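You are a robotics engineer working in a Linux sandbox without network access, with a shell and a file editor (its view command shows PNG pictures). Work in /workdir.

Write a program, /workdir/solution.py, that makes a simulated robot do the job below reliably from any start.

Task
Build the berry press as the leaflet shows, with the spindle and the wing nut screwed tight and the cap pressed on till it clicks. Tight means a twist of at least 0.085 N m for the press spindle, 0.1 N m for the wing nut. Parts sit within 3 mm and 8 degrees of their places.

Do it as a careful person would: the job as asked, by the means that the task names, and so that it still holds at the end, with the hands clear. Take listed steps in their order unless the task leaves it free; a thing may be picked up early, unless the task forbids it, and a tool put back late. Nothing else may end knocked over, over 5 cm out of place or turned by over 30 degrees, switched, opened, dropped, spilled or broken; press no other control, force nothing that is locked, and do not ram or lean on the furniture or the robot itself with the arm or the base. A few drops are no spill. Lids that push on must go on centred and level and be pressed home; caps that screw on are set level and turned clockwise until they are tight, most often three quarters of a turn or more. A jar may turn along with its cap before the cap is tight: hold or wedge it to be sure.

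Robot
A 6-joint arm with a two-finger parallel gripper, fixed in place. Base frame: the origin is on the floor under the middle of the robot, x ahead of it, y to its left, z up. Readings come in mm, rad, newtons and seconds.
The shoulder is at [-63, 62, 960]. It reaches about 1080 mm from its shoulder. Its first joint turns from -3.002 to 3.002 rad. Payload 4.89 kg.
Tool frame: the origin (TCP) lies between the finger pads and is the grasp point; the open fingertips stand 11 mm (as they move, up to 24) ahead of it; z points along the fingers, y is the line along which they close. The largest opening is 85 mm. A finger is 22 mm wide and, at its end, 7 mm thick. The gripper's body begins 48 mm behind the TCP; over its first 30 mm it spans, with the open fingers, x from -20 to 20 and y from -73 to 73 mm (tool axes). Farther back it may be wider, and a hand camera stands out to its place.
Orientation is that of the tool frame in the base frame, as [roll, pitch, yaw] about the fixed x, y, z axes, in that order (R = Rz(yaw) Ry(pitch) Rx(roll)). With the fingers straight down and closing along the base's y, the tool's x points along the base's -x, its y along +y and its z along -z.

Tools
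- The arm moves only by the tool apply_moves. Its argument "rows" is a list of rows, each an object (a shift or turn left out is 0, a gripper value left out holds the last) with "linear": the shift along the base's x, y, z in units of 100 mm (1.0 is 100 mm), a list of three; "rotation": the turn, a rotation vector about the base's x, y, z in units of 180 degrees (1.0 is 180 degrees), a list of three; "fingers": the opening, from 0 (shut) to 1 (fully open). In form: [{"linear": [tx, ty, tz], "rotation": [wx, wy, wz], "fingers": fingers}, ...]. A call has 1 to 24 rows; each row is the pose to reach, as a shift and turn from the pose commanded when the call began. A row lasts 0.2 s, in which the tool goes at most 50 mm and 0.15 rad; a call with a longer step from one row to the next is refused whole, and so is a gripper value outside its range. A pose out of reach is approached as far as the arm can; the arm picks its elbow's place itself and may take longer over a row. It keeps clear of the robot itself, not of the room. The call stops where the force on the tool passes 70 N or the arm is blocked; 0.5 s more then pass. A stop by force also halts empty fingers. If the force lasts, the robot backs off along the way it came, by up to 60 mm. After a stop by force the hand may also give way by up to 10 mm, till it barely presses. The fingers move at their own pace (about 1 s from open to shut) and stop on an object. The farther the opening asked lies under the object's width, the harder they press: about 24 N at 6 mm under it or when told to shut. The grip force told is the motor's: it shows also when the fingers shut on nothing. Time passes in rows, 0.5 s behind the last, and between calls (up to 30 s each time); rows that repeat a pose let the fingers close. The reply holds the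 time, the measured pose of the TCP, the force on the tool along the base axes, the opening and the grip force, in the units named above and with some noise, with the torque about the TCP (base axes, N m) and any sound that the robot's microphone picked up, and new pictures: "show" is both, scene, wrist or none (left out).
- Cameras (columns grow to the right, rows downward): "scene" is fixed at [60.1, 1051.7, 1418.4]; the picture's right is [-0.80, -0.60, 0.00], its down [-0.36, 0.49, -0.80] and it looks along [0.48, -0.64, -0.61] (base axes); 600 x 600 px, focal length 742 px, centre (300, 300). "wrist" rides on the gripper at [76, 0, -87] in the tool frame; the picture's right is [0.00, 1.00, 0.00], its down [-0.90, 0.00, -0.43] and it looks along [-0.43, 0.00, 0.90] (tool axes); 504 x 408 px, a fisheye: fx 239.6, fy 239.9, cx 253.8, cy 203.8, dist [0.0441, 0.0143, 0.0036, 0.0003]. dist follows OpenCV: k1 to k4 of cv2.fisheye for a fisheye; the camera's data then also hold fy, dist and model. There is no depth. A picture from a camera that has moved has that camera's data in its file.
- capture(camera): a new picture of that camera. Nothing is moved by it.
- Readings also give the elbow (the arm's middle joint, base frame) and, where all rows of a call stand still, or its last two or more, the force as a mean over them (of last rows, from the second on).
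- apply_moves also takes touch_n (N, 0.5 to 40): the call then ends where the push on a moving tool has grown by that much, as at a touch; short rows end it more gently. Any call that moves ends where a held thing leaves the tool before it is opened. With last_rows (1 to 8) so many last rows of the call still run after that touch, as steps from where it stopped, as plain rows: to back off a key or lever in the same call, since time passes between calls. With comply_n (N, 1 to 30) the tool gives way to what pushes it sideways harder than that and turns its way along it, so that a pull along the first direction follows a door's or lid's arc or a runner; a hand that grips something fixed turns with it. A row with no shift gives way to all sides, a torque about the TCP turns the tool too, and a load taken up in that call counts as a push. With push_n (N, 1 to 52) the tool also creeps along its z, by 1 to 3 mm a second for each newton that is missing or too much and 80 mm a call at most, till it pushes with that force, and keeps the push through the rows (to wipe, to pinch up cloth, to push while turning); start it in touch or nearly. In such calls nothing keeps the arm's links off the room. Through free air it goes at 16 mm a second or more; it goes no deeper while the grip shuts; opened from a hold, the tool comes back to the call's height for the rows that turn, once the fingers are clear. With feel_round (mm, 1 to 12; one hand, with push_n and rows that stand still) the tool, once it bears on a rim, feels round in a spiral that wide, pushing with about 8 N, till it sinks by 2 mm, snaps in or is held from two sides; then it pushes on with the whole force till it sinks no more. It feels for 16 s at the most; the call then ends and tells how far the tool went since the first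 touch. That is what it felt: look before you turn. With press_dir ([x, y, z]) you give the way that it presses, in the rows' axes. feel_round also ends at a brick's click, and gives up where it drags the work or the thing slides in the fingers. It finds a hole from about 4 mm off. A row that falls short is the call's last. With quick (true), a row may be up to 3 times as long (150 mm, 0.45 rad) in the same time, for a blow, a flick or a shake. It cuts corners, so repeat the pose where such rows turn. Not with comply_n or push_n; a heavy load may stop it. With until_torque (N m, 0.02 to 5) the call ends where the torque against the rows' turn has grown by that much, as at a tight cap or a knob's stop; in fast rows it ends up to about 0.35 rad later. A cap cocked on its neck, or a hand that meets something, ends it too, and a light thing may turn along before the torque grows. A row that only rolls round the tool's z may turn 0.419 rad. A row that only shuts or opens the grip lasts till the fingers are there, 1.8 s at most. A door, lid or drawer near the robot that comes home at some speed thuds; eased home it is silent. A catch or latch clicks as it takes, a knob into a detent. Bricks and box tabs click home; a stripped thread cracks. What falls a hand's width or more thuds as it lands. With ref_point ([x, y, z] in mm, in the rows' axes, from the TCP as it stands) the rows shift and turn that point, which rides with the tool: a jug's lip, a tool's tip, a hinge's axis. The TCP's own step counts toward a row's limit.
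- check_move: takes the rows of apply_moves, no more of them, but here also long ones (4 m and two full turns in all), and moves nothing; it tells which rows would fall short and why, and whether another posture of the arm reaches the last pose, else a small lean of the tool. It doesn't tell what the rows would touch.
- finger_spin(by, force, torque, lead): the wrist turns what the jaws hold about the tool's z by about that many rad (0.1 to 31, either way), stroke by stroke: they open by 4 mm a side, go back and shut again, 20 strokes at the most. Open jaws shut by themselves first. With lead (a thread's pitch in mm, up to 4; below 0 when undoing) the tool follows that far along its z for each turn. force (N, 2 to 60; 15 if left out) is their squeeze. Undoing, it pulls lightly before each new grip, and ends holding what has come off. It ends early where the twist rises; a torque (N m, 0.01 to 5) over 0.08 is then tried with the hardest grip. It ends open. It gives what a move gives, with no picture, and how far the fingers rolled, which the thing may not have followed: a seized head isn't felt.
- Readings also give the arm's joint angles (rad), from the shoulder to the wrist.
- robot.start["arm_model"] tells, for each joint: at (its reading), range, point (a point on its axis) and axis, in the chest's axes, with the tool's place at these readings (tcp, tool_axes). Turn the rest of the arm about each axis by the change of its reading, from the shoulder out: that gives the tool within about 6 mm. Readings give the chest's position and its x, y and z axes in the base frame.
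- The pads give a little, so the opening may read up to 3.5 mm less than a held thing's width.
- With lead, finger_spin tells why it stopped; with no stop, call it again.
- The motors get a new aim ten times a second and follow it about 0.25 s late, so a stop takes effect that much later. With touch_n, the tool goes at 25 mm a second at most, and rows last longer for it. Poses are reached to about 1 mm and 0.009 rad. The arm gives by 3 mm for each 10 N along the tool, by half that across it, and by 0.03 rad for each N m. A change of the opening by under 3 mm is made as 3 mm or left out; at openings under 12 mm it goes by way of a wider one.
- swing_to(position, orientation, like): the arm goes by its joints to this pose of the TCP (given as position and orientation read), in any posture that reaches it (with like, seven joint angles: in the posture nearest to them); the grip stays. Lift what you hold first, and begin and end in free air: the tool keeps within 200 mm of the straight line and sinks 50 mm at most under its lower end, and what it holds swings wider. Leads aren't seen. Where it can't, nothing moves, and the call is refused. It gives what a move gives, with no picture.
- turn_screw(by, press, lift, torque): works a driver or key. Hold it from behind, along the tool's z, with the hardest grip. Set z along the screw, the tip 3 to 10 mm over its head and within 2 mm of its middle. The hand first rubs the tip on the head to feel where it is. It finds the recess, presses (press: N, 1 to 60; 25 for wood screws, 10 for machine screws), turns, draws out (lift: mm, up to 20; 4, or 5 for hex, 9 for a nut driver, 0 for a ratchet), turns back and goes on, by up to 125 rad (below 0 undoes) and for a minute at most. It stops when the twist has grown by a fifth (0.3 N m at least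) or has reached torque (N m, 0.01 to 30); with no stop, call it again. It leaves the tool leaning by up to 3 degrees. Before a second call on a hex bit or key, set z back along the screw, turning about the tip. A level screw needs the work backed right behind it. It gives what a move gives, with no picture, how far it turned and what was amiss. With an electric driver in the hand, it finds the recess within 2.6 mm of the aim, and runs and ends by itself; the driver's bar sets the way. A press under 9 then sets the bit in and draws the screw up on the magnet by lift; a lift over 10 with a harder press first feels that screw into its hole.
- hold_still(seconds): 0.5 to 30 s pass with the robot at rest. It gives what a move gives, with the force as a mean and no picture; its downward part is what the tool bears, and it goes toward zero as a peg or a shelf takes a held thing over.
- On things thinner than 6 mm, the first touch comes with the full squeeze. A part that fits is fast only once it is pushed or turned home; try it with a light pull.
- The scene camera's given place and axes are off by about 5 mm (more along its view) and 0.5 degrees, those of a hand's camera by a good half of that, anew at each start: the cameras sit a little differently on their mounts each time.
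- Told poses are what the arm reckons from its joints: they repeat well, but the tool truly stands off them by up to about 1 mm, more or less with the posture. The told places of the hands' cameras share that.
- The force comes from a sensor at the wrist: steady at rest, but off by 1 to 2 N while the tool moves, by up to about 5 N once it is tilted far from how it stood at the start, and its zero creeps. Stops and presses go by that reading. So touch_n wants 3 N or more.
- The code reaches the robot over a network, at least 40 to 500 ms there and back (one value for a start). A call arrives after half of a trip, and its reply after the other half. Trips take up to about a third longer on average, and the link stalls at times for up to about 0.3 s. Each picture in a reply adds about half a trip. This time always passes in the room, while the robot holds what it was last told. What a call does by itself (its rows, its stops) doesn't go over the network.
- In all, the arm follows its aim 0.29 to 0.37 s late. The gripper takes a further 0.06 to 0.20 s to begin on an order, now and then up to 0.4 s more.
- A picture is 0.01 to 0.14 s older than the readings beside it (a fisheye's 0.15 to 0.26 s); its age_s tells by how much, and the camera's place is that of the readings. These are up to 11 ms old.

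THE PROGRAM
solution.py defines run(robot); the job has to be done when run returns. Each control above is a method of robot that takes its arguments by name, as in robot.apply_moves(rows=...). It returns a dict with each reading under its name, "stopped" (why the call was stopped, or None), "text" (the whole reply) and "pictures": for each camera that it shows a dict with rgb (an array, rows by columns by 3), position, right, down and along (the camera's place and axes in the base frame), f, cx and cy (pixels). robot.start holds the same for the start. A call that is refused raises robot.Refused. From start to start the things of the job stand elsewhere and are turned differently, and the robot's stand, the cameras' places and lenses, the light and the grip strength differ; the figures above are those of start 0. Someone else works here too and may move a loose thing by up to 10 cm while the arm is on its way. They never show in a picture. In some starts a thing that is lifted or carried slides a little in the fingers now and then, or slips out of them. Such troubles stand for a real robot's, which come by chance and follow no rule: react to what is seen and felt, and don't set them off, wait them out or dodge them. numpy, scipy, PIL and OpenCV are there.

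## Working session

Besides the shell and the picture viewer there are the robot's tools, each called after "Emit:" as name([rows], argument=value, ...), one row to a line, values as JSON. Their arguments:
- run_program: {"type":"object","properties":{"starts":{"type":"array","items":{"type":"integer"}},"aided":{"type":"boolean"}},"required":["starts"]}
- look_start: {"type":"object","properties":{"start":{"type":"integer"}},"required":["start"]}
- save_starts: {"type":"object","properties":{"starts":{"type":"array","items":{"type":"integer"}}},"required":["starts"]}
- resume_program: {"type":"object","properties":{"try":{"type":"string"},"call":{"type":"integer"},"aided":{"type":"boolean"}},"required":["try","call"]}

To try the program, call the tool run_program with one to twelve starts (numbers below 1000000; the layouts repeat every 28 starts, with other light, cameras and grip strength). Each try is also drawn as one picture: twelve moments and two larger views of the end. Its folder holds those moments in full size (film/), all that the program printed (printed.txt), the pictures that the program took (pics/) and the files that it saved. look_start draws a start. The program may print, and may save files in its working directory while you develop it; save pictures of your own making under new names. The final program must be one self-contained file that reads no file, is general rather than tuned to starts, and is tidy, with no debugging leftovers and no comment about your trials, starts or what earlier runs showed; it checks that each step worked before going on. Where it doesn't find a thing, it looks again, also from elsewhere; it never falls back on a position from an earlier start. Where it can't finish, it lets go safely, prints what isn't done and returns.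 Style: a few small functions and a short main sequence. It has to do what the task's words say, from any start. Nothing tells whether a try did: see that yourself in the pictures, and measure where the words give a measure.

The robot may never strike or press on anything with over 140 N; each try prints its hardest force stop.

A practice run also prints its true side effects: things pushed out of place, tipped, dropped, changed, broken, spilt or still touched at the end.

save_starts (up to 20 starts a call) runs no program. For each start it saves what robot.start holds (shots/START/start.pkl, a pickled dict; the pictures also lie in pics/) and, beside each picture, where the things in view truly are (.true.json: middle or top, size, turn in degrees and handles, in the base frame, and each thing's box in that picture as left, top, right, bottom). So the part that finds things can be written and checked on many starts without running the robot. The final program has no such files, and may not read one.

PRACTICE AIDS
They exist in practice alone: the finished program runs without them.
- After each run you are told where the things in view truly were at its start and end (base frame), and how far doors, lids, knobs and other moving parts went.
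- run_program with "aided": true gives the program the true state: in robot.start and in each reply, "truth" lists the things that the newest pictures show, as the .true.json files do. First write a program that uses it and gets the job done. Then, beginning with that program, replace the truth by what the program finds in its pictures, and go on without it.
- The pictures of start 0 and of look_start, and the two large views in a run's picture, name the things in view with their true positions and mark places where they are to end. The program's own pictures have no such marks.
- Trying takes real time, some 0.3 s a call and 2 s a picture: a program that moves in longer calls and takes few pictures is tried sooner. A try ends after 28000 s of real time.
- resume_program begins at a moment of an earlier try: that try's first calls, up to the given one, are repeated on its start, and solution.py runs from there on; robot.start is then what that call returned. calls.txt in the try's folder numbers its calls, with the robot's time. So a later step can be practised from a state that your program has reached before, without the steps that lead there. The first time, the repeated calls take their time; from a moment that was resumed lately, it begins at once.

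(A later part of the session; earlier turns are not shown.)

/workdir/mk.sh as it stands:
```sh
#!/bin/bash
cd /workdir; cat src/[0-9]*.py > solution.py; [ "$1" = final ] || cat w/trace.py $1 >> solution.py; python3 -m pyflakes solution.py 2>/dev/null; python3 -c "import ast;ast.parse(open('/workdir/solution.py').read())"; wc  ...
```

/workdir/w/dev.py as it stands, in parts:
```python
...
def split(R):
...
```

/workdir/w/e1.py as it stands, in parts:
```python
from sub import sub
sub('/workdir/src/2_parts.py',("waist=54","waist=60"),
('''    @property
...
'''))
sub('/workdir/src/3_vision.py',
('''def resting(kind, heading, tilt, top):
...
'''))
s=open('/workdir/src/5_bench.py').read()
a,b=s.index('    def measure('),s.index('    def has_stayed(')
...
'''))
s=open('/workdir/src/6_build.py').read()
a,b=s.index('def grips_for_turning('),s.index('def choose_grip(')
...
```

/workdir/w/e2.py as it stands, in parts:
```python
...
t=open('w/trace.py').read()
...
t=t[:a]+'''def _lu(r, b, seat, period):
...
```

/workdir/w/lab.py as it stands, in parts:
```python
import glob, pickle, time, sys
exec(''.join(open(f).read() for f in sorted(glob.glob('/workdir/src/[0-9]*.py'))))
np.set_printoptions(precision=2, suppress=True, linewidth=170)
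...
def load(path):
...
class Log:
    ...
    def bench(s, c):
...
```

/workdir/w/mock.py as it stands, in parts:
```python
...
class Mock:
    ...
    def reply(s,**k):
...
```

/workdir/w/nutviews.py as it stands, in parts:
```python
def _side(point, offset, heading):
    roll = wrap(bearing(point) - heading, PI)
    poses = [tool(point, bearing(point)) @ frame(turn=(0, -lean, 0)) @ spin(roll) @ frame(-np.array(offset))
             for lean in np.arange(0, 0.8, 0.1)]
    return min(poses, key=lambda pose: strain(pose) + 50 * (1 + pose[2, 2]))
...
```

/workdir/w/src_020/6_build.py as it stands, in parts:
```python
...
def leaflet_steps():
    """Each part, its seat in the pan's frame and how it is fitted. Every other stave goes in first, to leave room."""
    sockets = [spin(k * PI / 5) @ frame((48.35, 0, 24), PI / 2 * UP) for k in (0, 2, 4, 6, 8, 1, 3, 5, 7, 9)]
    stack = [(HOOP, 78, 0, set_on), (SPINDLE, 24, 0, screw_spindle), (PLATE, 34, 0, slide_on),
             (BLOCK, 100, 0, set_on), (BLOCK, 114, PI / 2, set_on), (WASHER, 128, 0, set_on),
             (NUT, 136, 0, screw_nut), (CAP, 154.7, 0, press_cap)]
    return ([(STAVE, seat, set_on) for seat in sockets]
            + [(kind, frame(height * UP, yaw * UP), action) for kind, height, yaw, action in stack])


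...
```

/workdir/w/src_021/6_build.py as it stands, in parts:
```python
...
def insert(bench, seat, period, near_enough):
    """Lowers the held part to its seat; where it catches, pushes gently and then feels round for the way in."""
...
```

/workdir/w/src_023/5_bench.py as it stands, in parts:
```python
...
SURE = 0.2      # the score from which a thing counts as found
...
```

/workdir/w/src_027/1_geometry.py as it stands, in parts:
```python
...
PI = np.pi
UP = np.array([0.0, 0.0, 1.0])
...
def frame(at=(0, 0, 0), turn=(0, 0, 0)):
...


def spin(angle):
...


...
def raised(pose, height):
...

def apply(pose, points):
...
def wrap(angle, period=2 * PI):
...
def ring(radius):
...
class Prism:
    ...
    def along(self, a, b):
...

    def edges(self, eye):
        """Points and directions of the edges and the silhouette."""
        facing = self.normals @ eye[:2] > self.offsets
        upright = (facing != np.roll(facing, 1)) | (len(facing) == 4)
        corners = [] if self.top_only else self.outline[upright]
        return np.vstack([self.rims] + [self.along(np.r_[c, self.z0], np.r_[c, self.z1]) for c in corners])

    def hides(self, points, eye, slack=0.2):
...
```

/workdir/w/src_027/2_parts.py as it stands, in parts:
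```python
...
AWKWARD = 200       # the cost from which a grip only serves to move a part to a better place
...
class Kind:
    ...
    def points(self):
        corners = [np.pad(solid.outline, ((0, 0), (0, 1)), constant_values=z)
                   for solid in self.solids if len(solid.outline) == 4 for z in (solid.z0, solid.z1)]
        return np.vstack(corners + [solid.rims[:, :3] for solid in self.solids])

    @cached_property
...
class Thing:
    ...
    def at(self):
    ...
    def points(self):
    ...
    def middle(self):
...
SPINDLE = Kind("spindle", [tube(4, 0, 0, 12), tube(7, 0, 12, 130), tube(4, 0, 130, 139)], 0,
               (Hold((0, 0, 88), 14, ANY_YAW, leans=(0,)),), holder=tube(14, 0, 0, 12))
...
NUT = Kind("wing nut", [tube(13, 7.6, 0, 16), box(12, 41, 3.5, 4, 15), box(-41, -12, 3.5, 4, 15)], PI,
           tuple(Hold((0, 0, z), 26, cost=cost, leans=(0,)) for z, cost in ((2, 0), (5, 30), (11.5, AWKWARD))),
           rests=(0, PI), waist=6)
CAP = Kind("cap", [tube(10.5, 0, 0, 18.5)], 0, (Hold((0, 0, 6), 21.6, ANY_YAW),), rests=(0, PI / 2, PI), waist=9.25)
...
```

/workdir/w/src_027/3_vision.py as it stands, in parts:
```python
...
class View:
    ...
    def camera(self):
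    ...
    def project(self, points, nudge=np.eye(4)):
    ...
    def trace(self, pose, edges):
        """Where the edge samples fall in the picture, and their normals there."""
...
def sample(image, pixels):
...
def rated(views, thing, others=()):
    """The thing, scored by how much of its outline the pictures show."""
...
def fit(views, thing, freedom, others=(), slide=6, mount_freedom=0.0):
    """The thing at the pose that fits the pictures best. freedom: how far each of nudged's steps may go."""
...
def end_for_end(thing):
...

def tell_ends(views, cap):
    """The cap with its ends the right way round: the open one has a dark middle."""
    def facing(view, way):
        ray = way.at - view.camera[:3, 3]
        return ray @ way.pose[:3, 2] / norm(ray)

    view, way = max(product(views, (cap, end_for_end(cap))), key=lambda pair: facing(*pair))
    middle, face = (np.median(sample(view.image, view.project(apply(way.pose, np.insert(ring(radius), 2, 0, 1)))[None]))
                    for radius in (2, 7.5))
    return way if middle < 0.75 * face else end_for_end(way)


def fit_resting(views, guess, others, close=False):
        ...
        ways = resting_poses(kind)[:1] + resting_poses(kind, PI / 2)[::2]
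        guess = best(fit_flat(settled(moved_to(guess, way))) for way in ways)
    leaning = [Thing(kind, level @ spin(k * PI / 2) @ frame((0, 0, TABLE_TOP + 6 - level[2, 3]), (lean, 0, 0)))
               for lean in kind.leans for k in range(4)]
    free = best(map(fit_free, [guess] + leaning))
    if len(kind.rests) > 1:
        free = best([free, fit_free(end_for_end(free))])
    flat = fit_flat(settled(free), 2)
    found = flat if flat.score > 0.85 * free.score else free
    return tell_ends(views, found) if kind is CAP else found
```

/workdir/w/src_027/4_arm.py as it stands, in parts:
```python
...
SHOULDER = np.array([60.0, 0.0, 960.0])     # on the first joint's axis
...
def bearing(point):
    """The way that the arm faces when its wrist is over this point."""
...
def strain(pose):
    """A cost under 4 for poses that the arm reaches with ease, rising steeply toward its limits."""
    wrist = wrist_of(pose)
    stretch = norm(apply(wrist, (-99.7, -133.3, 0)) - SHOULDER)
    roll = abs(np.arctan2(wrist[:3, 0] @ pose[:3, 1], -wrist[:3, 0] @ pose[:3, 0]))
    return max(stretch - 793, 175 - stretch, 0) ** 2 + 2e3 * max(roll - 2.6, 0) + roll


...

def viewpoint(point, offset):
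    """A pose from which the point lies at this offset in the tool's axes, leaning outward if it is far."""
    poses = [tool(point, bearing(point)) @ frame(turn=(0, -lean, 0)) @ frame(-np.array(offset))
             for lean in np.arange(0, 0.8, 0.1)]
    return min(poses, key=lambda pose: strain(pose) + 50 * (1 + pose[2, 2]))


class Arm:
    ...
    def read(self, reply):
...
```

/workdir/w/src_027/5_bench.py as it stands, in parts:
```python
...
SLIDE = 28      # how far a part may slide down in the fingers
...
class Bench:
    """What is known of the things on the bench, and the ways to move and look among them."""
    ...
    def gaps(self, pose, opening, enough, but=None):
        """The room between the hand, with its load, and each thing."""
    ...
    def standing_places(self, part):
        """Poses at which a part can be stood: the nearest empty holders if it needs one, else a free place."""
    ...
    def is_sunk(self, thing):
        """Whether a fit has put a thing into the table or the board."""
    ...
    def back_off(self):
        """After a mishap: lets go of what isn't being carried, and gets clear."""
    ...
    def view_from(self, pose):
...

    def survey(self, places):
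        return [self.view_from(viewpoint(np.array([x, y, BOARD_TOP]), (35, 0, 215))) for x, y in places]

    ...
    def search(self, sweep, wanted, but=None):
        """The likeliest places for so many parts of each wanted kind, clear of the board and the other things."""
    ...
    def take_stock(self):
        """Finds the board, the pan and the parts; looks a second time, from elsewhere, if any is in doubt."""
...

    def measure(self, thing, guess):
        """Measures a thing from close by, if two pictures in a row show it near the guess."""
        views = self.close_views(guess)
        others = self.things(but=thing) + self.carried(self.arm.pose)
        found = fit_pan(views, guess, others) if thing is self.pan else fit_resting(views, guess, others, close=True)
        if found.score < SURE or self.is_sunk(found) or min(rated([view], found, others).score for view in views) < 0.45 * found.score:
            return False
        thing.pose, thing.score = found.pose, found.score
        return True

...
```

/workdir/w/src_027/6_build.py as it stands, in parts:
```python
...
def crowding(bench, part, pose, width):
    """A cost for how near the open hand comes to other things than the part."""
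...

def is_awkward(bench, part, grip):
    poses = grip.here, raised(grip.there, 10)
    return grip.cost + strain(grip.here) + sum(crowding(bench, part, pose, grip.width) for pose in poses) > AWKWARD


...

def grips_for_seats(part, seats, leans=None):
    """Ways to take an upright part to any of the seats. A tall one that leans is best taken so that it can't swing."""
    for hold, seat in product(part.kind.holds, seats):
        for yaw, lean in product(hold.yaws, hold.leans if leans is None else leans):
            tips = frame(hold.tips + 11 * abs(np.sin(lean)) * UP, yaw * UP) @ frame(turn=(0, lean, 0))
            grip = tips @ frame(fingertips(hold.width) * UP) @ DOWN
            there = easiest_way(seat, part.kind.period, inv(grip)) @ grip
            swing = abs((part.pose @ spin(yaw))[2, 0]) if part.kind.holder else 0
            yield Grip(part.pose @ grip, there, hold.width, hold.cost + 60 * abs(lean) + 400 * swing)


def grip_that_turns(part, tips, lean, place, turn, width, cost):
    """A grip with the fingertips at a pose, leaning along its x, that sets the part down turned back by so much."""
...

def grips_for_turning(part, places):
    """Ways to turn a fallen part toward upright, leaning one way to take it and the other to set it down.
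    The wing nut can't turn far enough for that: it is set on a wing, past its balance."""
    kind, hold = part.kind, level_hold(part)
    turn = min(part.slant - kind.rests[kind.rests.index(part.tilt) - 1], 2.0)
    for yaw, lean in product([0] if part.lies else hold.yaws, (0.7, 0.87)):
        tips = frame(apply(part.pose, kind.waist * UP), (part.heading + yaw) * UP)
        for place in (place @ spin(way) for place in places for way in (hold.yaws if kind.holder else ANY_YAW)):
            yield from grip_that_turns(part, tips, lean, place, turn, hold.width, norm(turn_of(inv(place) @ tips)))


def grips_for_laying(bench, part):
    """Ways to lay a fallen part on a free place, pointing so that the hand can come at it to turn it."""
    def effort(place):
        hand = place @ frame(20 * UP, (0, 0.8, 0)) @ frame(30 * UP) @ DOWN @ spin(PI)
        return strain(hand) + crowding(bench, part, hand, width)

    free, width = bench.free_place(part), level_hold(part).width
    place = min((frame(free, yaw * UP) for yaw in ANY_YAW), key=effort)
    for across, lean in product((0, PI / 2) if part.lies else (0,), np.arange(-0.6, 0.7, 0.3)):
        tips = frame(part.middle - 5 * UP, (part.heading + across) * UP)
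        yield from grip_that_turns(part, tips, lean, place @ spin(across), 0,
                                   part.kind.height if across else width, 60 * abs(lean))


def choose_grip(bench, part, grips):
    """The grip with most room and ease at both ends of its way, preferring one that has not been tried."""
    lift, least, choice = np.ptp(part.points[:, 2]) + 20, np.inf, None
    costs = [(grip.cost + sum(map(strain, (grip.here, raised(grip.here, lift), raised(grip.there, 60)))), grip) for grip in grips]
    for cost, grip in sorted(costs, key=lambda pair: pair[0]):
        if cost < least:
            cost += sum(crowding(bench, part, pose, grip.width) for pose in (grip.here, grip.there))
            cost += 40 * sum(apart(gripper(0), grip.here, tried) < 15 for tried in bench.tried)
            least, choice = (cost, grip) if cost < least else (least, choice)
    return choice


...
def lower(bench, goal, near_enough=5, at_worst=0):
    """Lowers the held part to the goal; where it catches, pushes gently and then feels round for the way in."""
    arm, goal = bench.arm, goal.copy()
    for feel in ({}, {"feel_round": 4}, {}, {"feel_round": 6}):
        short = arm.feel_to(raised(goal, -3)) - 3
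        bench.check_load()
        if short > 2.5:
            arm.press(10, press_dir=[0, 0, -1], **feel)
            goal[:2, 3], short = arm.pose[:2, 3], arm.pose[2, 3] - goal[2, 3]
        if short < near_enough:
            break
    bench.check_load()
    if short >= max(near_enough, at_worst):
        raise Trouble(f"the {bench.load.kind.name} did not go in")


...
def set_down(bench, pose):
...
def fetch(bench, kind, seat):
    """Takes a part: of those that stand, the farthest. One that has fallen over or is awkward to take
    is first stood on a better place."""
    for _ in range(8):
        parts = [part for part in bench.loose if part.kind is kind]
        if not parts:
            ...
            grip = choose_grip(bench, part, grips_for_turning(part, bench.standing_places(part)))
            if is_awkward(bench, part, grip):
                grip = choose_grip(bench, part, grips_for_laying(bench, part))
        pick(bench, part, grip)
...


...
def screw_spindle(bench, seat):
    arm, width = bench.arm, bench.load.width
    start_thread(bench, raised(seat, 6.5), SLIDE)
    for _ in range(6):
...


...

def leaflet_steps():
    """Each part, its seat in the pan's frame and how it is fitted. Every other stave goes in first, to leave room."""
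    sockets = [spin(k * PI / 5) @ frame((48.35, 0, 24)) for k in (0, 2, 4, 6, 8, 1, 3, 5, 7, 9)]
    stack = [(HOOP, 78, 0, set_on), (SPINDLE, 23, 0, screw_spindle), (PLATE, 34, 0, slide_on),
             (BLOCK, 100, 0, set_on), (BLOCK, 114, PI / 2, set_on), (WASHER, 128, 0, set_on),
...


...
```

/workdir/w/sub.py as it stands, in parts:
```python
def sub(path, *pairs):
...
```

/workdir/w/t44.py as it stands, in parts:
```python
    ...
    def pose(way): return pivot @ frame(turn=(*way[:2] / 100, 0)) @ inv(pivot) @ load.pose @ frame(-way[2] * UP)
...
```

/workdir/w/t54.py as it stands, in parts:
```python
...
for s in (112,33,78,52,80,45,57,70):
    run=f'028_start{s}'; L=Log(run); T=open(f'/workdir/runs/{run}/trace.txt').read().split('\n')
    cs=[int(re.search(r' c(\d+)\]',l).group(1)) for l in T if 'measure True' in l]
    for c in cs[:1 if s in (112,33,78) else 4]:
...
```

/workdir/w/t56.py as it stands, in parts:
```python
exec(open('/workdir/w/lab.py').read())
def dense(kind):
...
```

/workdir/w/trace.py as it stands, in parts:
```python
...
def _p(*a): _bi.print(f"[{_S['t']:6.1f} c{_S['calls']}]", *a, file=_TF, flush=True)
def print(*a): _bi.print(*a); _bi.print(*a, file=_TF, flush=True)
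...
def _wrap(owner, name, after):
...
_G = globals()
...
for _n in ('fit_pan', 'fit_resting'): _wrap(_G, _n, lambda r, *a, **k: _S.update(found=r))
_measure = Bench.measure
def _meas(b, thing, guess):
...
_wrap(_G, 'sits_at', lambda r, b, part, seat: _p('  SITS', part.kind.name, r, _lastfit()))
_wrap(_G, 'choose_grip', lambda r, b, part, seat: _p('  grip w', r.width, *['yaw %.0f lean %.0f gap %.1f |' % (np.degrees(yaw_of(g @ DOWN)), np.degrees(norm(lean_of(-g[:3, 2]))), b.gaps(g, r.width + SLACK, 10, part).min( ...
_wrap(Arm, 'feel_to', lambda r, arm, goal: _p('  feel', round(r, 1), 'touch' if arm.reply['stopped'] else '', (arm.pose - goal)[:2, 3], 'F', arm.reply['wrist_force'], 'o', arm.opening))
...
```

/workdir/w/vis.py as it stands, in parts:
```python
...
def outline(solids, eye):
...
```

```bash
cd /workdir && cat w/sub.py && python3 - <<'E'
import sys; sys.path.insert(0,'w')
from sub import sub
sub('src/1_geometry.py',
('''    def edges(self, eye):
        """Points and directions of the edges and the silhouette."""
        facing = self.normals @ eye[:2] > self.offsets
        upright = (facing != np.roll(facing, 1)) | (len(facing) == 4)
        corners = [] if self.top_only else self.outline[upright]
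        return np.vstack([self.rims] + [self.along(np.r_[c, self.z0], np.r_[c, self.z1]) for c in corners])
''','''    def uprights(self, corners):
        return [self.along(np.r_[corner, self.z0], np.r_[corner, self.z1]) for corner in corners]

    def edges(self, eye):
        """Points and directions of the edges and the silhouette."""
        facing = self.normals @ eye[:2] > self.offsets
        sharp = (facing != np.roll(facing, 1)) | (len(facing) == 4)
        return np.vstack([self.rims] + self.uprights([] if self.top_only else self.outline[sharp]))
'''))
sub('src/2_parts.py',
('''        corners = [np.pad(solid.outline, ((0, 0), (0, 1)), constant_values=z)
                   for solid in self.solids if len(solid.outline) == 4 for z in (solid.z0, solid.z1)]
        return np.vstack(corners + [solid.rims[:, :3] for solid in self.solids])
''','''        boxes = [solid for solid in self.solids if len(solid.outline) == 4]
        corners = [np.insert(solid.outline, 2, z, 1) for solid in boxes for z in (solid.z0, solid.z1)]
        edges = [solid.rims for solid in self.solids] + [edge for solid in boxes for edge in solid.uprights(solid.outline)]
        return np.vstack(corners + [edge[:, :3] for edge in edges])
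'''))
sub('src/4_arm.py',
('''    stretch = norm(apply(wrist, (-99.7, -133.3, 0)) - SHOULDER)
    roll = abs(np.arctan2(wrist[:3, 0] @ pose[:3, 1], -wrist[:3, 0] @ pose[:3, 0]))
    return max(stretch - 793, 175 - stretch, 0) ** 2 + 2e3 * max(roll - 2.6, 0) + roll
''','''    reach = apply(wrist, (-99.7, -133.3, 0)) - SHOULDER
    nearest = 175 + 0.7 * max(-reach[2], 0)     # below the shoulder, the robot's body is in the forearm's way
    roll = abs(np.arctan2(wrist[:3, 0] @ pose[:3, 1], -wrist[:3, 0] @ pose[:3, 0]))
    return max(norm(reach) - 793, nearest - norm(reach), 0) ** 2 + 2e3 * max(roll - 2.6, 0) + roll
'''),
('''def viewpoint(point, offset):''','''def viewpoint(point, offset, roll=0):'''),
('''@ frame(turn=(0, -lean, 0)) @ frame(-np.array(offset))''','''@ frame(turn=(0, -lean, 0)) @ spin(roll) @ frame(-np.array(offset))'''))
sub('src/5_bench.py',
('''    def measure(self, thing, guess):''','''    def way_up(self, nut, others):
        """The wing nut the right way round: a look from beside its wings shows them nearer its top."""
        roll = wrap(bearing(nut.at) - nut.heading, PI)
        poses = [viewpoint(nut.middle, (40, side, 40), roll) for side in (-120, 120)]
        views = [self.view_from(pose) for pose in poses if strain(pose) < min(map(strain, poses)) + 50]
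        return max(nut, end_for_end(nut), key=lambda way: fit(views, way, (2, 2, 1, 0, 0, 3), others, 2).score)

    def measure(self, thing, guess):'''),
('''        if found.score < SURE or self.is_sunk(found) or min(rated([view], found, others).score for view in views) < 0.45 * found.score:
            return False
        thing.pose, thing.score = found.pose, found.score
''','''        weakest = min(rated([view], found, others).score for view in views)
        if found.score < SURE or weakest < 0.45 * found.score or self.is_sunk(found):
            return False
        thing.pose, thing.score = (self.way_up(found, others) if thing.kind is NUT else found).pose, found.score
'''))
sub('src/6_build.py',
('''def is_awkward(bench, part, grip):
    poses = grip.here, raised(grip.there, 10)
    return grip.cost + strain(grip.here) + sum(crowding(bench, part, pose, grip.width) for pose in poses) > AWKWARD
''','''def is_awkward(bench, part, grip, margin=0):
    costs = [crowding(bench, part, pose, grip.width + 2 * margin) for pose in (grip.here, raised(grip.there, 10))]
    return grip.cost + strain(grip.here) + sum(costs) > AWKWARD
'''),
('''    for across, lean in product((0, PI / 2) if part.lies else (0,), np.arange(-0.6, 0.7, 0.3)):
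        tips = frame(part.middle - 5 * UP, (part.heading + across) * UP)
        yield from grip_that_turns(part, tips, lean, place @ spin(across), 0,
                                   part.kind.height if across else width, 60 * abs(lean))
''','''    holds = (0, -5, 0), (PI / 2, -5, 0) if part.lies else (0, 3.5, 60)
    for (across, height, cost), lean in product(holds, np.arange(-0.6, 0.7, 0.3)):
        tips = frame(part.middle + height * UP, (part.heading + across) * UP)
        yield from grip_that_turns(part, tips, lean, place @ spin(across), 0,
                                   part.kind.height if across else width, cost + 60 * abs(lean))
'''),
('''    lift, least, choice = np.ptp(part.points[:, 2]) + 20, np.inf, None
    costs = [(grip.cost + sum(map(strain, (grip.here, raised(grip.here, lift), raised(grip.there, 60)))), grip) for grip in grips]
    for cost, grip in sorted(costs, key=lambda pair: pair[0]):
''','''    def effort(grip):
        at_end = max(strain(grip.there), strain(raised(grip.there, 60)))
        return grip.cost + strain(grip.here) + strain(raised(grip.here, lift)) + at_end

    lift, least, choice = np.ptp(part.points[:, 2]) + 20, np.inf, None
    for cost, grip in sorted(((effort(grip), grip) for grip in grips), key=lambda pair: pair[0]):
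'''),
('''        if short > 2.5:
''','''        if short > 2.5 and arm.reply["stopped"]:
'''),
('''            if is_awkward(bench, part, grip):
                grip = choose_grip(bench, part, grips_for_laying''','''            if is_awkward(bench, part, grip, 3):
                grip = choose_grip(bench, part, grips_for_laying'''),
('raised(seat, 6.5), SLIDE','raised(seat, 5.5), SLIDE'),
('(SPINDLE, 23, 0','(SPINDLE, 24, 0'))
E
cat > w/t57.py <<'E'
import sys,re
S=open('/workdir/w/lab.py').read()
OLD={}; exec(S.replace('/workdir/src/','/workdir/w/src_027/'),OLD)
NEW={}; exec(S,NEW)
import numpy as np, time
for run in sys.argv[1:]:
    L=NEW['Log'](run); O=OLD['Log'].__new__(OLD['Log']); O.__dict__=L.__dict__
    T=open(f'/workdir/runs/{run}/trace.txt').read().split('\n'); n=0; tt=[0,0]
    for l in T:
        if 'measure True' not in l or 'True pan' in l: continue
        c=int(re.search(r' c(\d+)\]',l).group(1)); at=np.array(re.search(r'True [a-z ]+\[(.*?)\]',l).group(1).split(),float); res=[]
        for k,(G,X) in enumerate(((OLD,O),(NEW,L))):
            b=X.bench(X.ids[X.ids.index(c)+1]); part=min(b.loose,key=lambda t:np.linalg.norm(t.middle[:2]-at[:2])); t0=time.time()
            step=G['leaflet_steps']()[len(X.raw[c][5]['built'])]
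            if part.tilt:
                g=G['choose_grip'](b,part,G['grips_for_turning'](part,b.standing_places(part))); aw=G['is_awkward'](b,part,g,*[3][:k])
            else:
                g=G['choose_grip'](b,part,G['grips_for_seats'](part,[b.pan.pose@step[1]])); aw=G['is_awkward'](b,part,g)
            tt[k]+=time.time()-t0
            f=lambda p:'yaw %.0f lean %.0f gap %.1f'%(np.degrees(G['yaw_of'](p@G['DOWN'])),np.degrees(np.arccos(-p[2,2].clip(-1,1))),b.gaps(p,g.width+14,10,part).min())
            res.append((g,aw,f'w{g.width} {f(g.here)} > {f(g.there)} {"AWK" if aw else ""}'))
        n+=1
        if res[0][1]!=res[1][1] or abs(res[0][0].here-res[1][0].here).max()>1e-3 or part.tilt: print(run[4:],c,part.kind.name,'|',res[0][2],'||',res[1][2])
    print(run,n,np.round(tt),flush=True); del L,O
E
cd w; (python3 t57.py 027_start112 027_start114 027_start115 027_start116 027_start122 027_start123 025_start80 025_start82 025_start57 > t57a.txt 2>&1 &); python3 t57.py 027_start127 027_start131 027_start133 027_start135 027_start117 027_start119 025_start76 025_start78 025_start70 > t57b.txt 2>&1; sleep 20; cat t57a.txt t57b.txt
```

```text
def sub(path, *pairs):
    s=open(path).read()
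    for a,b in pairs:
        assert s.count(a)>=1, a
        s=s.replace(a,b)
    open(path,'w').write(s)
start112 398 wing nut | w26 yaw -87 lean 40 gap 3.8 > yaw -30 lean 74 gap 9.8  || w26 yaw -87 lean 40 gap 3.8 > yaw -30 lean 74 gap 9.8 
start112 424 wing nut | w26 yaw -30 lean 40 gap 3.8 > yaw -30 lean 74 gap 9.8  || w26 yaw -30 lean 40 gap 3.8 > yaw -30 lean 74 gap 9.8 
start112 449 wing nut | w26 yaw -31 lean 40 gap 3.8 > yaw -30 lean 74 gap 9.8  || w26 yaw -31 lean 40 gap 3.8 > yaw -30 lean 74 gap 9.8 
start112 475 wing nut | w26 yaw -31 lean 40 gap 3.7 > yaw -30 lean 74 gap 9.8  || w26 yaw -31 lean 40 gap 3.7 > yaw -30 lean 74 gap 9.8 
027_start112 24 [3. 3.]
027_start114 18 [2. 2.]
027_start115 18 [2. 2.]
027_start116 18 [2. 2.]
start122 481 cap | w21.6 yaw -60 lean 50 gap 4.4 > yaw -60 lean 38 gap 5.2  || w21.6 yaw -90 lean 40 gap 5.5 > yaw -90 lean 48 gap 3.6 
start122 494 cap | w21.6 yaw -59 lean 50 gap 3.0 > yaw -60 lean 40 gap 3.1  || w21.6 yaw -59 lean 50 gap 3.0 > yaw -60 lean 40 gap 3.1 
027_start122 22 [3. 3.]
027_start123 19 [2. 2.]
start80 371 wing nut | w26 yaw 5 lean 50 gap 1.3 > yaw 90 lean 65 gap 4.8  || w26 yaw 5 lean 50 gap 0.7 > yaw 90 lean 65 gap 4.8 AWK
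025_start80 19 [2. 2.]
start82 498 cap | w21.6 yaw -30 lean 40 gap 3.4 > yaw -30 lean 50 gap 2.8  || w21.6 yaw 90 lean 50 gap 2.6 > yaw 90 lean 40 gap 4.3 
start82 511 cap | w21.6 yaw -29 lean 50 gap 2.9 > yaw -30 lean 40 gap 3.1  || w21.6 yaw -29 lean 50 gap 2.9 > yaw -30 lean 40 gap 3.1 
start82 524 cap | w21.6 yaw -30 lean 50 gap 2.6 > yaw -30 lean 40 gap 4.3  || w21.6 yaw -30 lean 50 gap 2.6 > yaw -30 lean 40 gap 4.3 
start82 537 cap | w21.6 yaw -30 lean 50 gap 3.1 > yaw -30 lean 40 gap 3.1  || w21.6 yaw -30 lean 50 gap 3.1 > yaw -30 lean 40 gap 3.1 
025_start82 24 [4. 5.]
025_start57 19 [2. 2.]
027_start127 19 [2. 2.]
027_start131 18 [2. 2.]
027_start133 18 [1. 2.]
027_start135 19 [2. 2.]
027_start117 18 [2. 2.]
027_start119 20 [2. 2.]
start76 453 cap | w21.6 yaw 86 lean 50 gap 2.8 > yaw 90 lean 40 gap 3.1  || w21.6 yaw 86 lean 50 gap 2.8 > yaw 90 lean 40 gap 3.1 
025_start76 19 [2. 2.]
start78 471 cap | w21.6 yaw 46 lean 50 gap 2.9 > yaw -30 lean 40 gap 3.1  || w21.6 yaw 46 lean 50 gap 2.9 > yaw -30 lean 40 gap 3.1 
025_start78 20 [2. 2.]
025_start70 20 [2. 2.]
```

```bash
cd /workdir && python3 - <<'E'
import sys; sys.path.insert(0,'w')
from sub import sub
sub('src/5_bench.py',
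('''    def way_up(self, nut, others):
        """The wing nut the right way round: a look from beside its wings shows them nearer its top."""
        roll = wrap(bearing(nut.at) - nut.heading, PI)
        poses = [viewpoint(nut.middle, (40, side, 40), roll) for side in (-120, 120)]
        views = [self.view_from(pose) for pose in poses if strain(pose) < min(map(strain, poses)) + 50]
        return max(nut, end_for_end(nut), key=lambda way: fit(views, way, (2, 2, 1, 0, 0, 3), others, 2).score)

''',''),
('''    def survey(self, places):''','''    def side_views(self, part):
        """Slanting pictures from across its heading, or of its ends if it lies, as far as the arm reaches."""
        roll = wrap(bearing(part.at) - part.heading + PI / 2 * part.lies, PI)
        poses = [viewpoint(part.middle, (40, side, 40), roll) for side in (-120, 120)]
        return [self.view_from(pose) for pose in poses if strain(pose) < min(map(strain, poses)) + 50]

    def survey(self, places):'''),
('''        thing.pose, thing.score = (self.way_up(found, others) if thing.kind is NUT else found).pose, found.score
''','''        if thing.kind is NUT:
            found = orient_nut(self.side_views(found), found, others)
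        elif thing.kind is CAP:
            found = orient_cap(self.side_views(found) if found.lies else views, found)
        thing.pose, thing.score = found.pose, found.score
'''))
sub('src/3_vision.py',
('''def tell_ends(views, cap):''','''def orient_nut(views, nut, others):
    """The wing nut with its ends the right way round: the wings sit nearer its top."""
    return max(nut, end_for_end(nut), key=lambda way: fit(views, way, (2, 2, 1, 0, 0, 3), others, 2).score)


def orient_cap(views, cap):'''),
('''    found = flat if flat.score > 0.85 * free.score else free
    return tell_ends(views, found) if kind is CAP else found
''','''    return flat if flat.score > 0.85 * free.score else free
'''))
sub('w/trace.py',('''_measure = Bench.measure''','''def _on(r, views, nut, others): _p('  nut ends', len(views), [round(float(fit(views, w, (2, 2, 1, 0, 0, 3), others, 2).score), 2) for w in (r, end_for_end(r))], 'slant %.0f' % np.degrees(r.slant), 'changed' * (r is not nut))
_wrap(_G, 'orient_nut', _on)
def _oc(r, views, cap):
    view, way = max(product(views, (cap, end_for_end(cap))), key=lambda p: (p[1].at - p[0].camera[:3, 3]) @ p[1].pose[:3, 2] / norm(p[1].at - p[0].camera[:3, 3]))
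    m, f = (np.median(sample(view.image, view.project(apply(way.pose, np.insert(ring(q), 2, 0, 1)))[None])) for q in (2, 7.5))
    _p('  cap ends', len(views), 'middle %.0f face %.0f' % (m, f), 'slant %.0f' % np.degrees(r.slant))
_wrap(_G, 'orient_cap', _oc)
_measure = Bench.measure'''))
E
cat > w/nutflip.py <<'E'

def _run(robot):
    bench = Bench(robot); bench.take_stock(); steps = leaflet_steps(); real = orient_nut
    for k, (kind, seat, _) in enumerate((steps[-2], steps[-2], steps[-1])):
        _G['orient_nut'] = real if k else lambda *a: end_for_end(real(*a))
        for _ in range(4):
            try:
                if bench.load: set_down(bench, bench.load.taken_at)
                fetch(bench, kind, seat); set_down(bench, bench.load.taken_at); _p('ROUND', k, 'done'); break
            except Trouble as t:
                print(t); bench.back_off()
E
./mk.sh w/nutflip.py
```

```text
1365 solution.py
```

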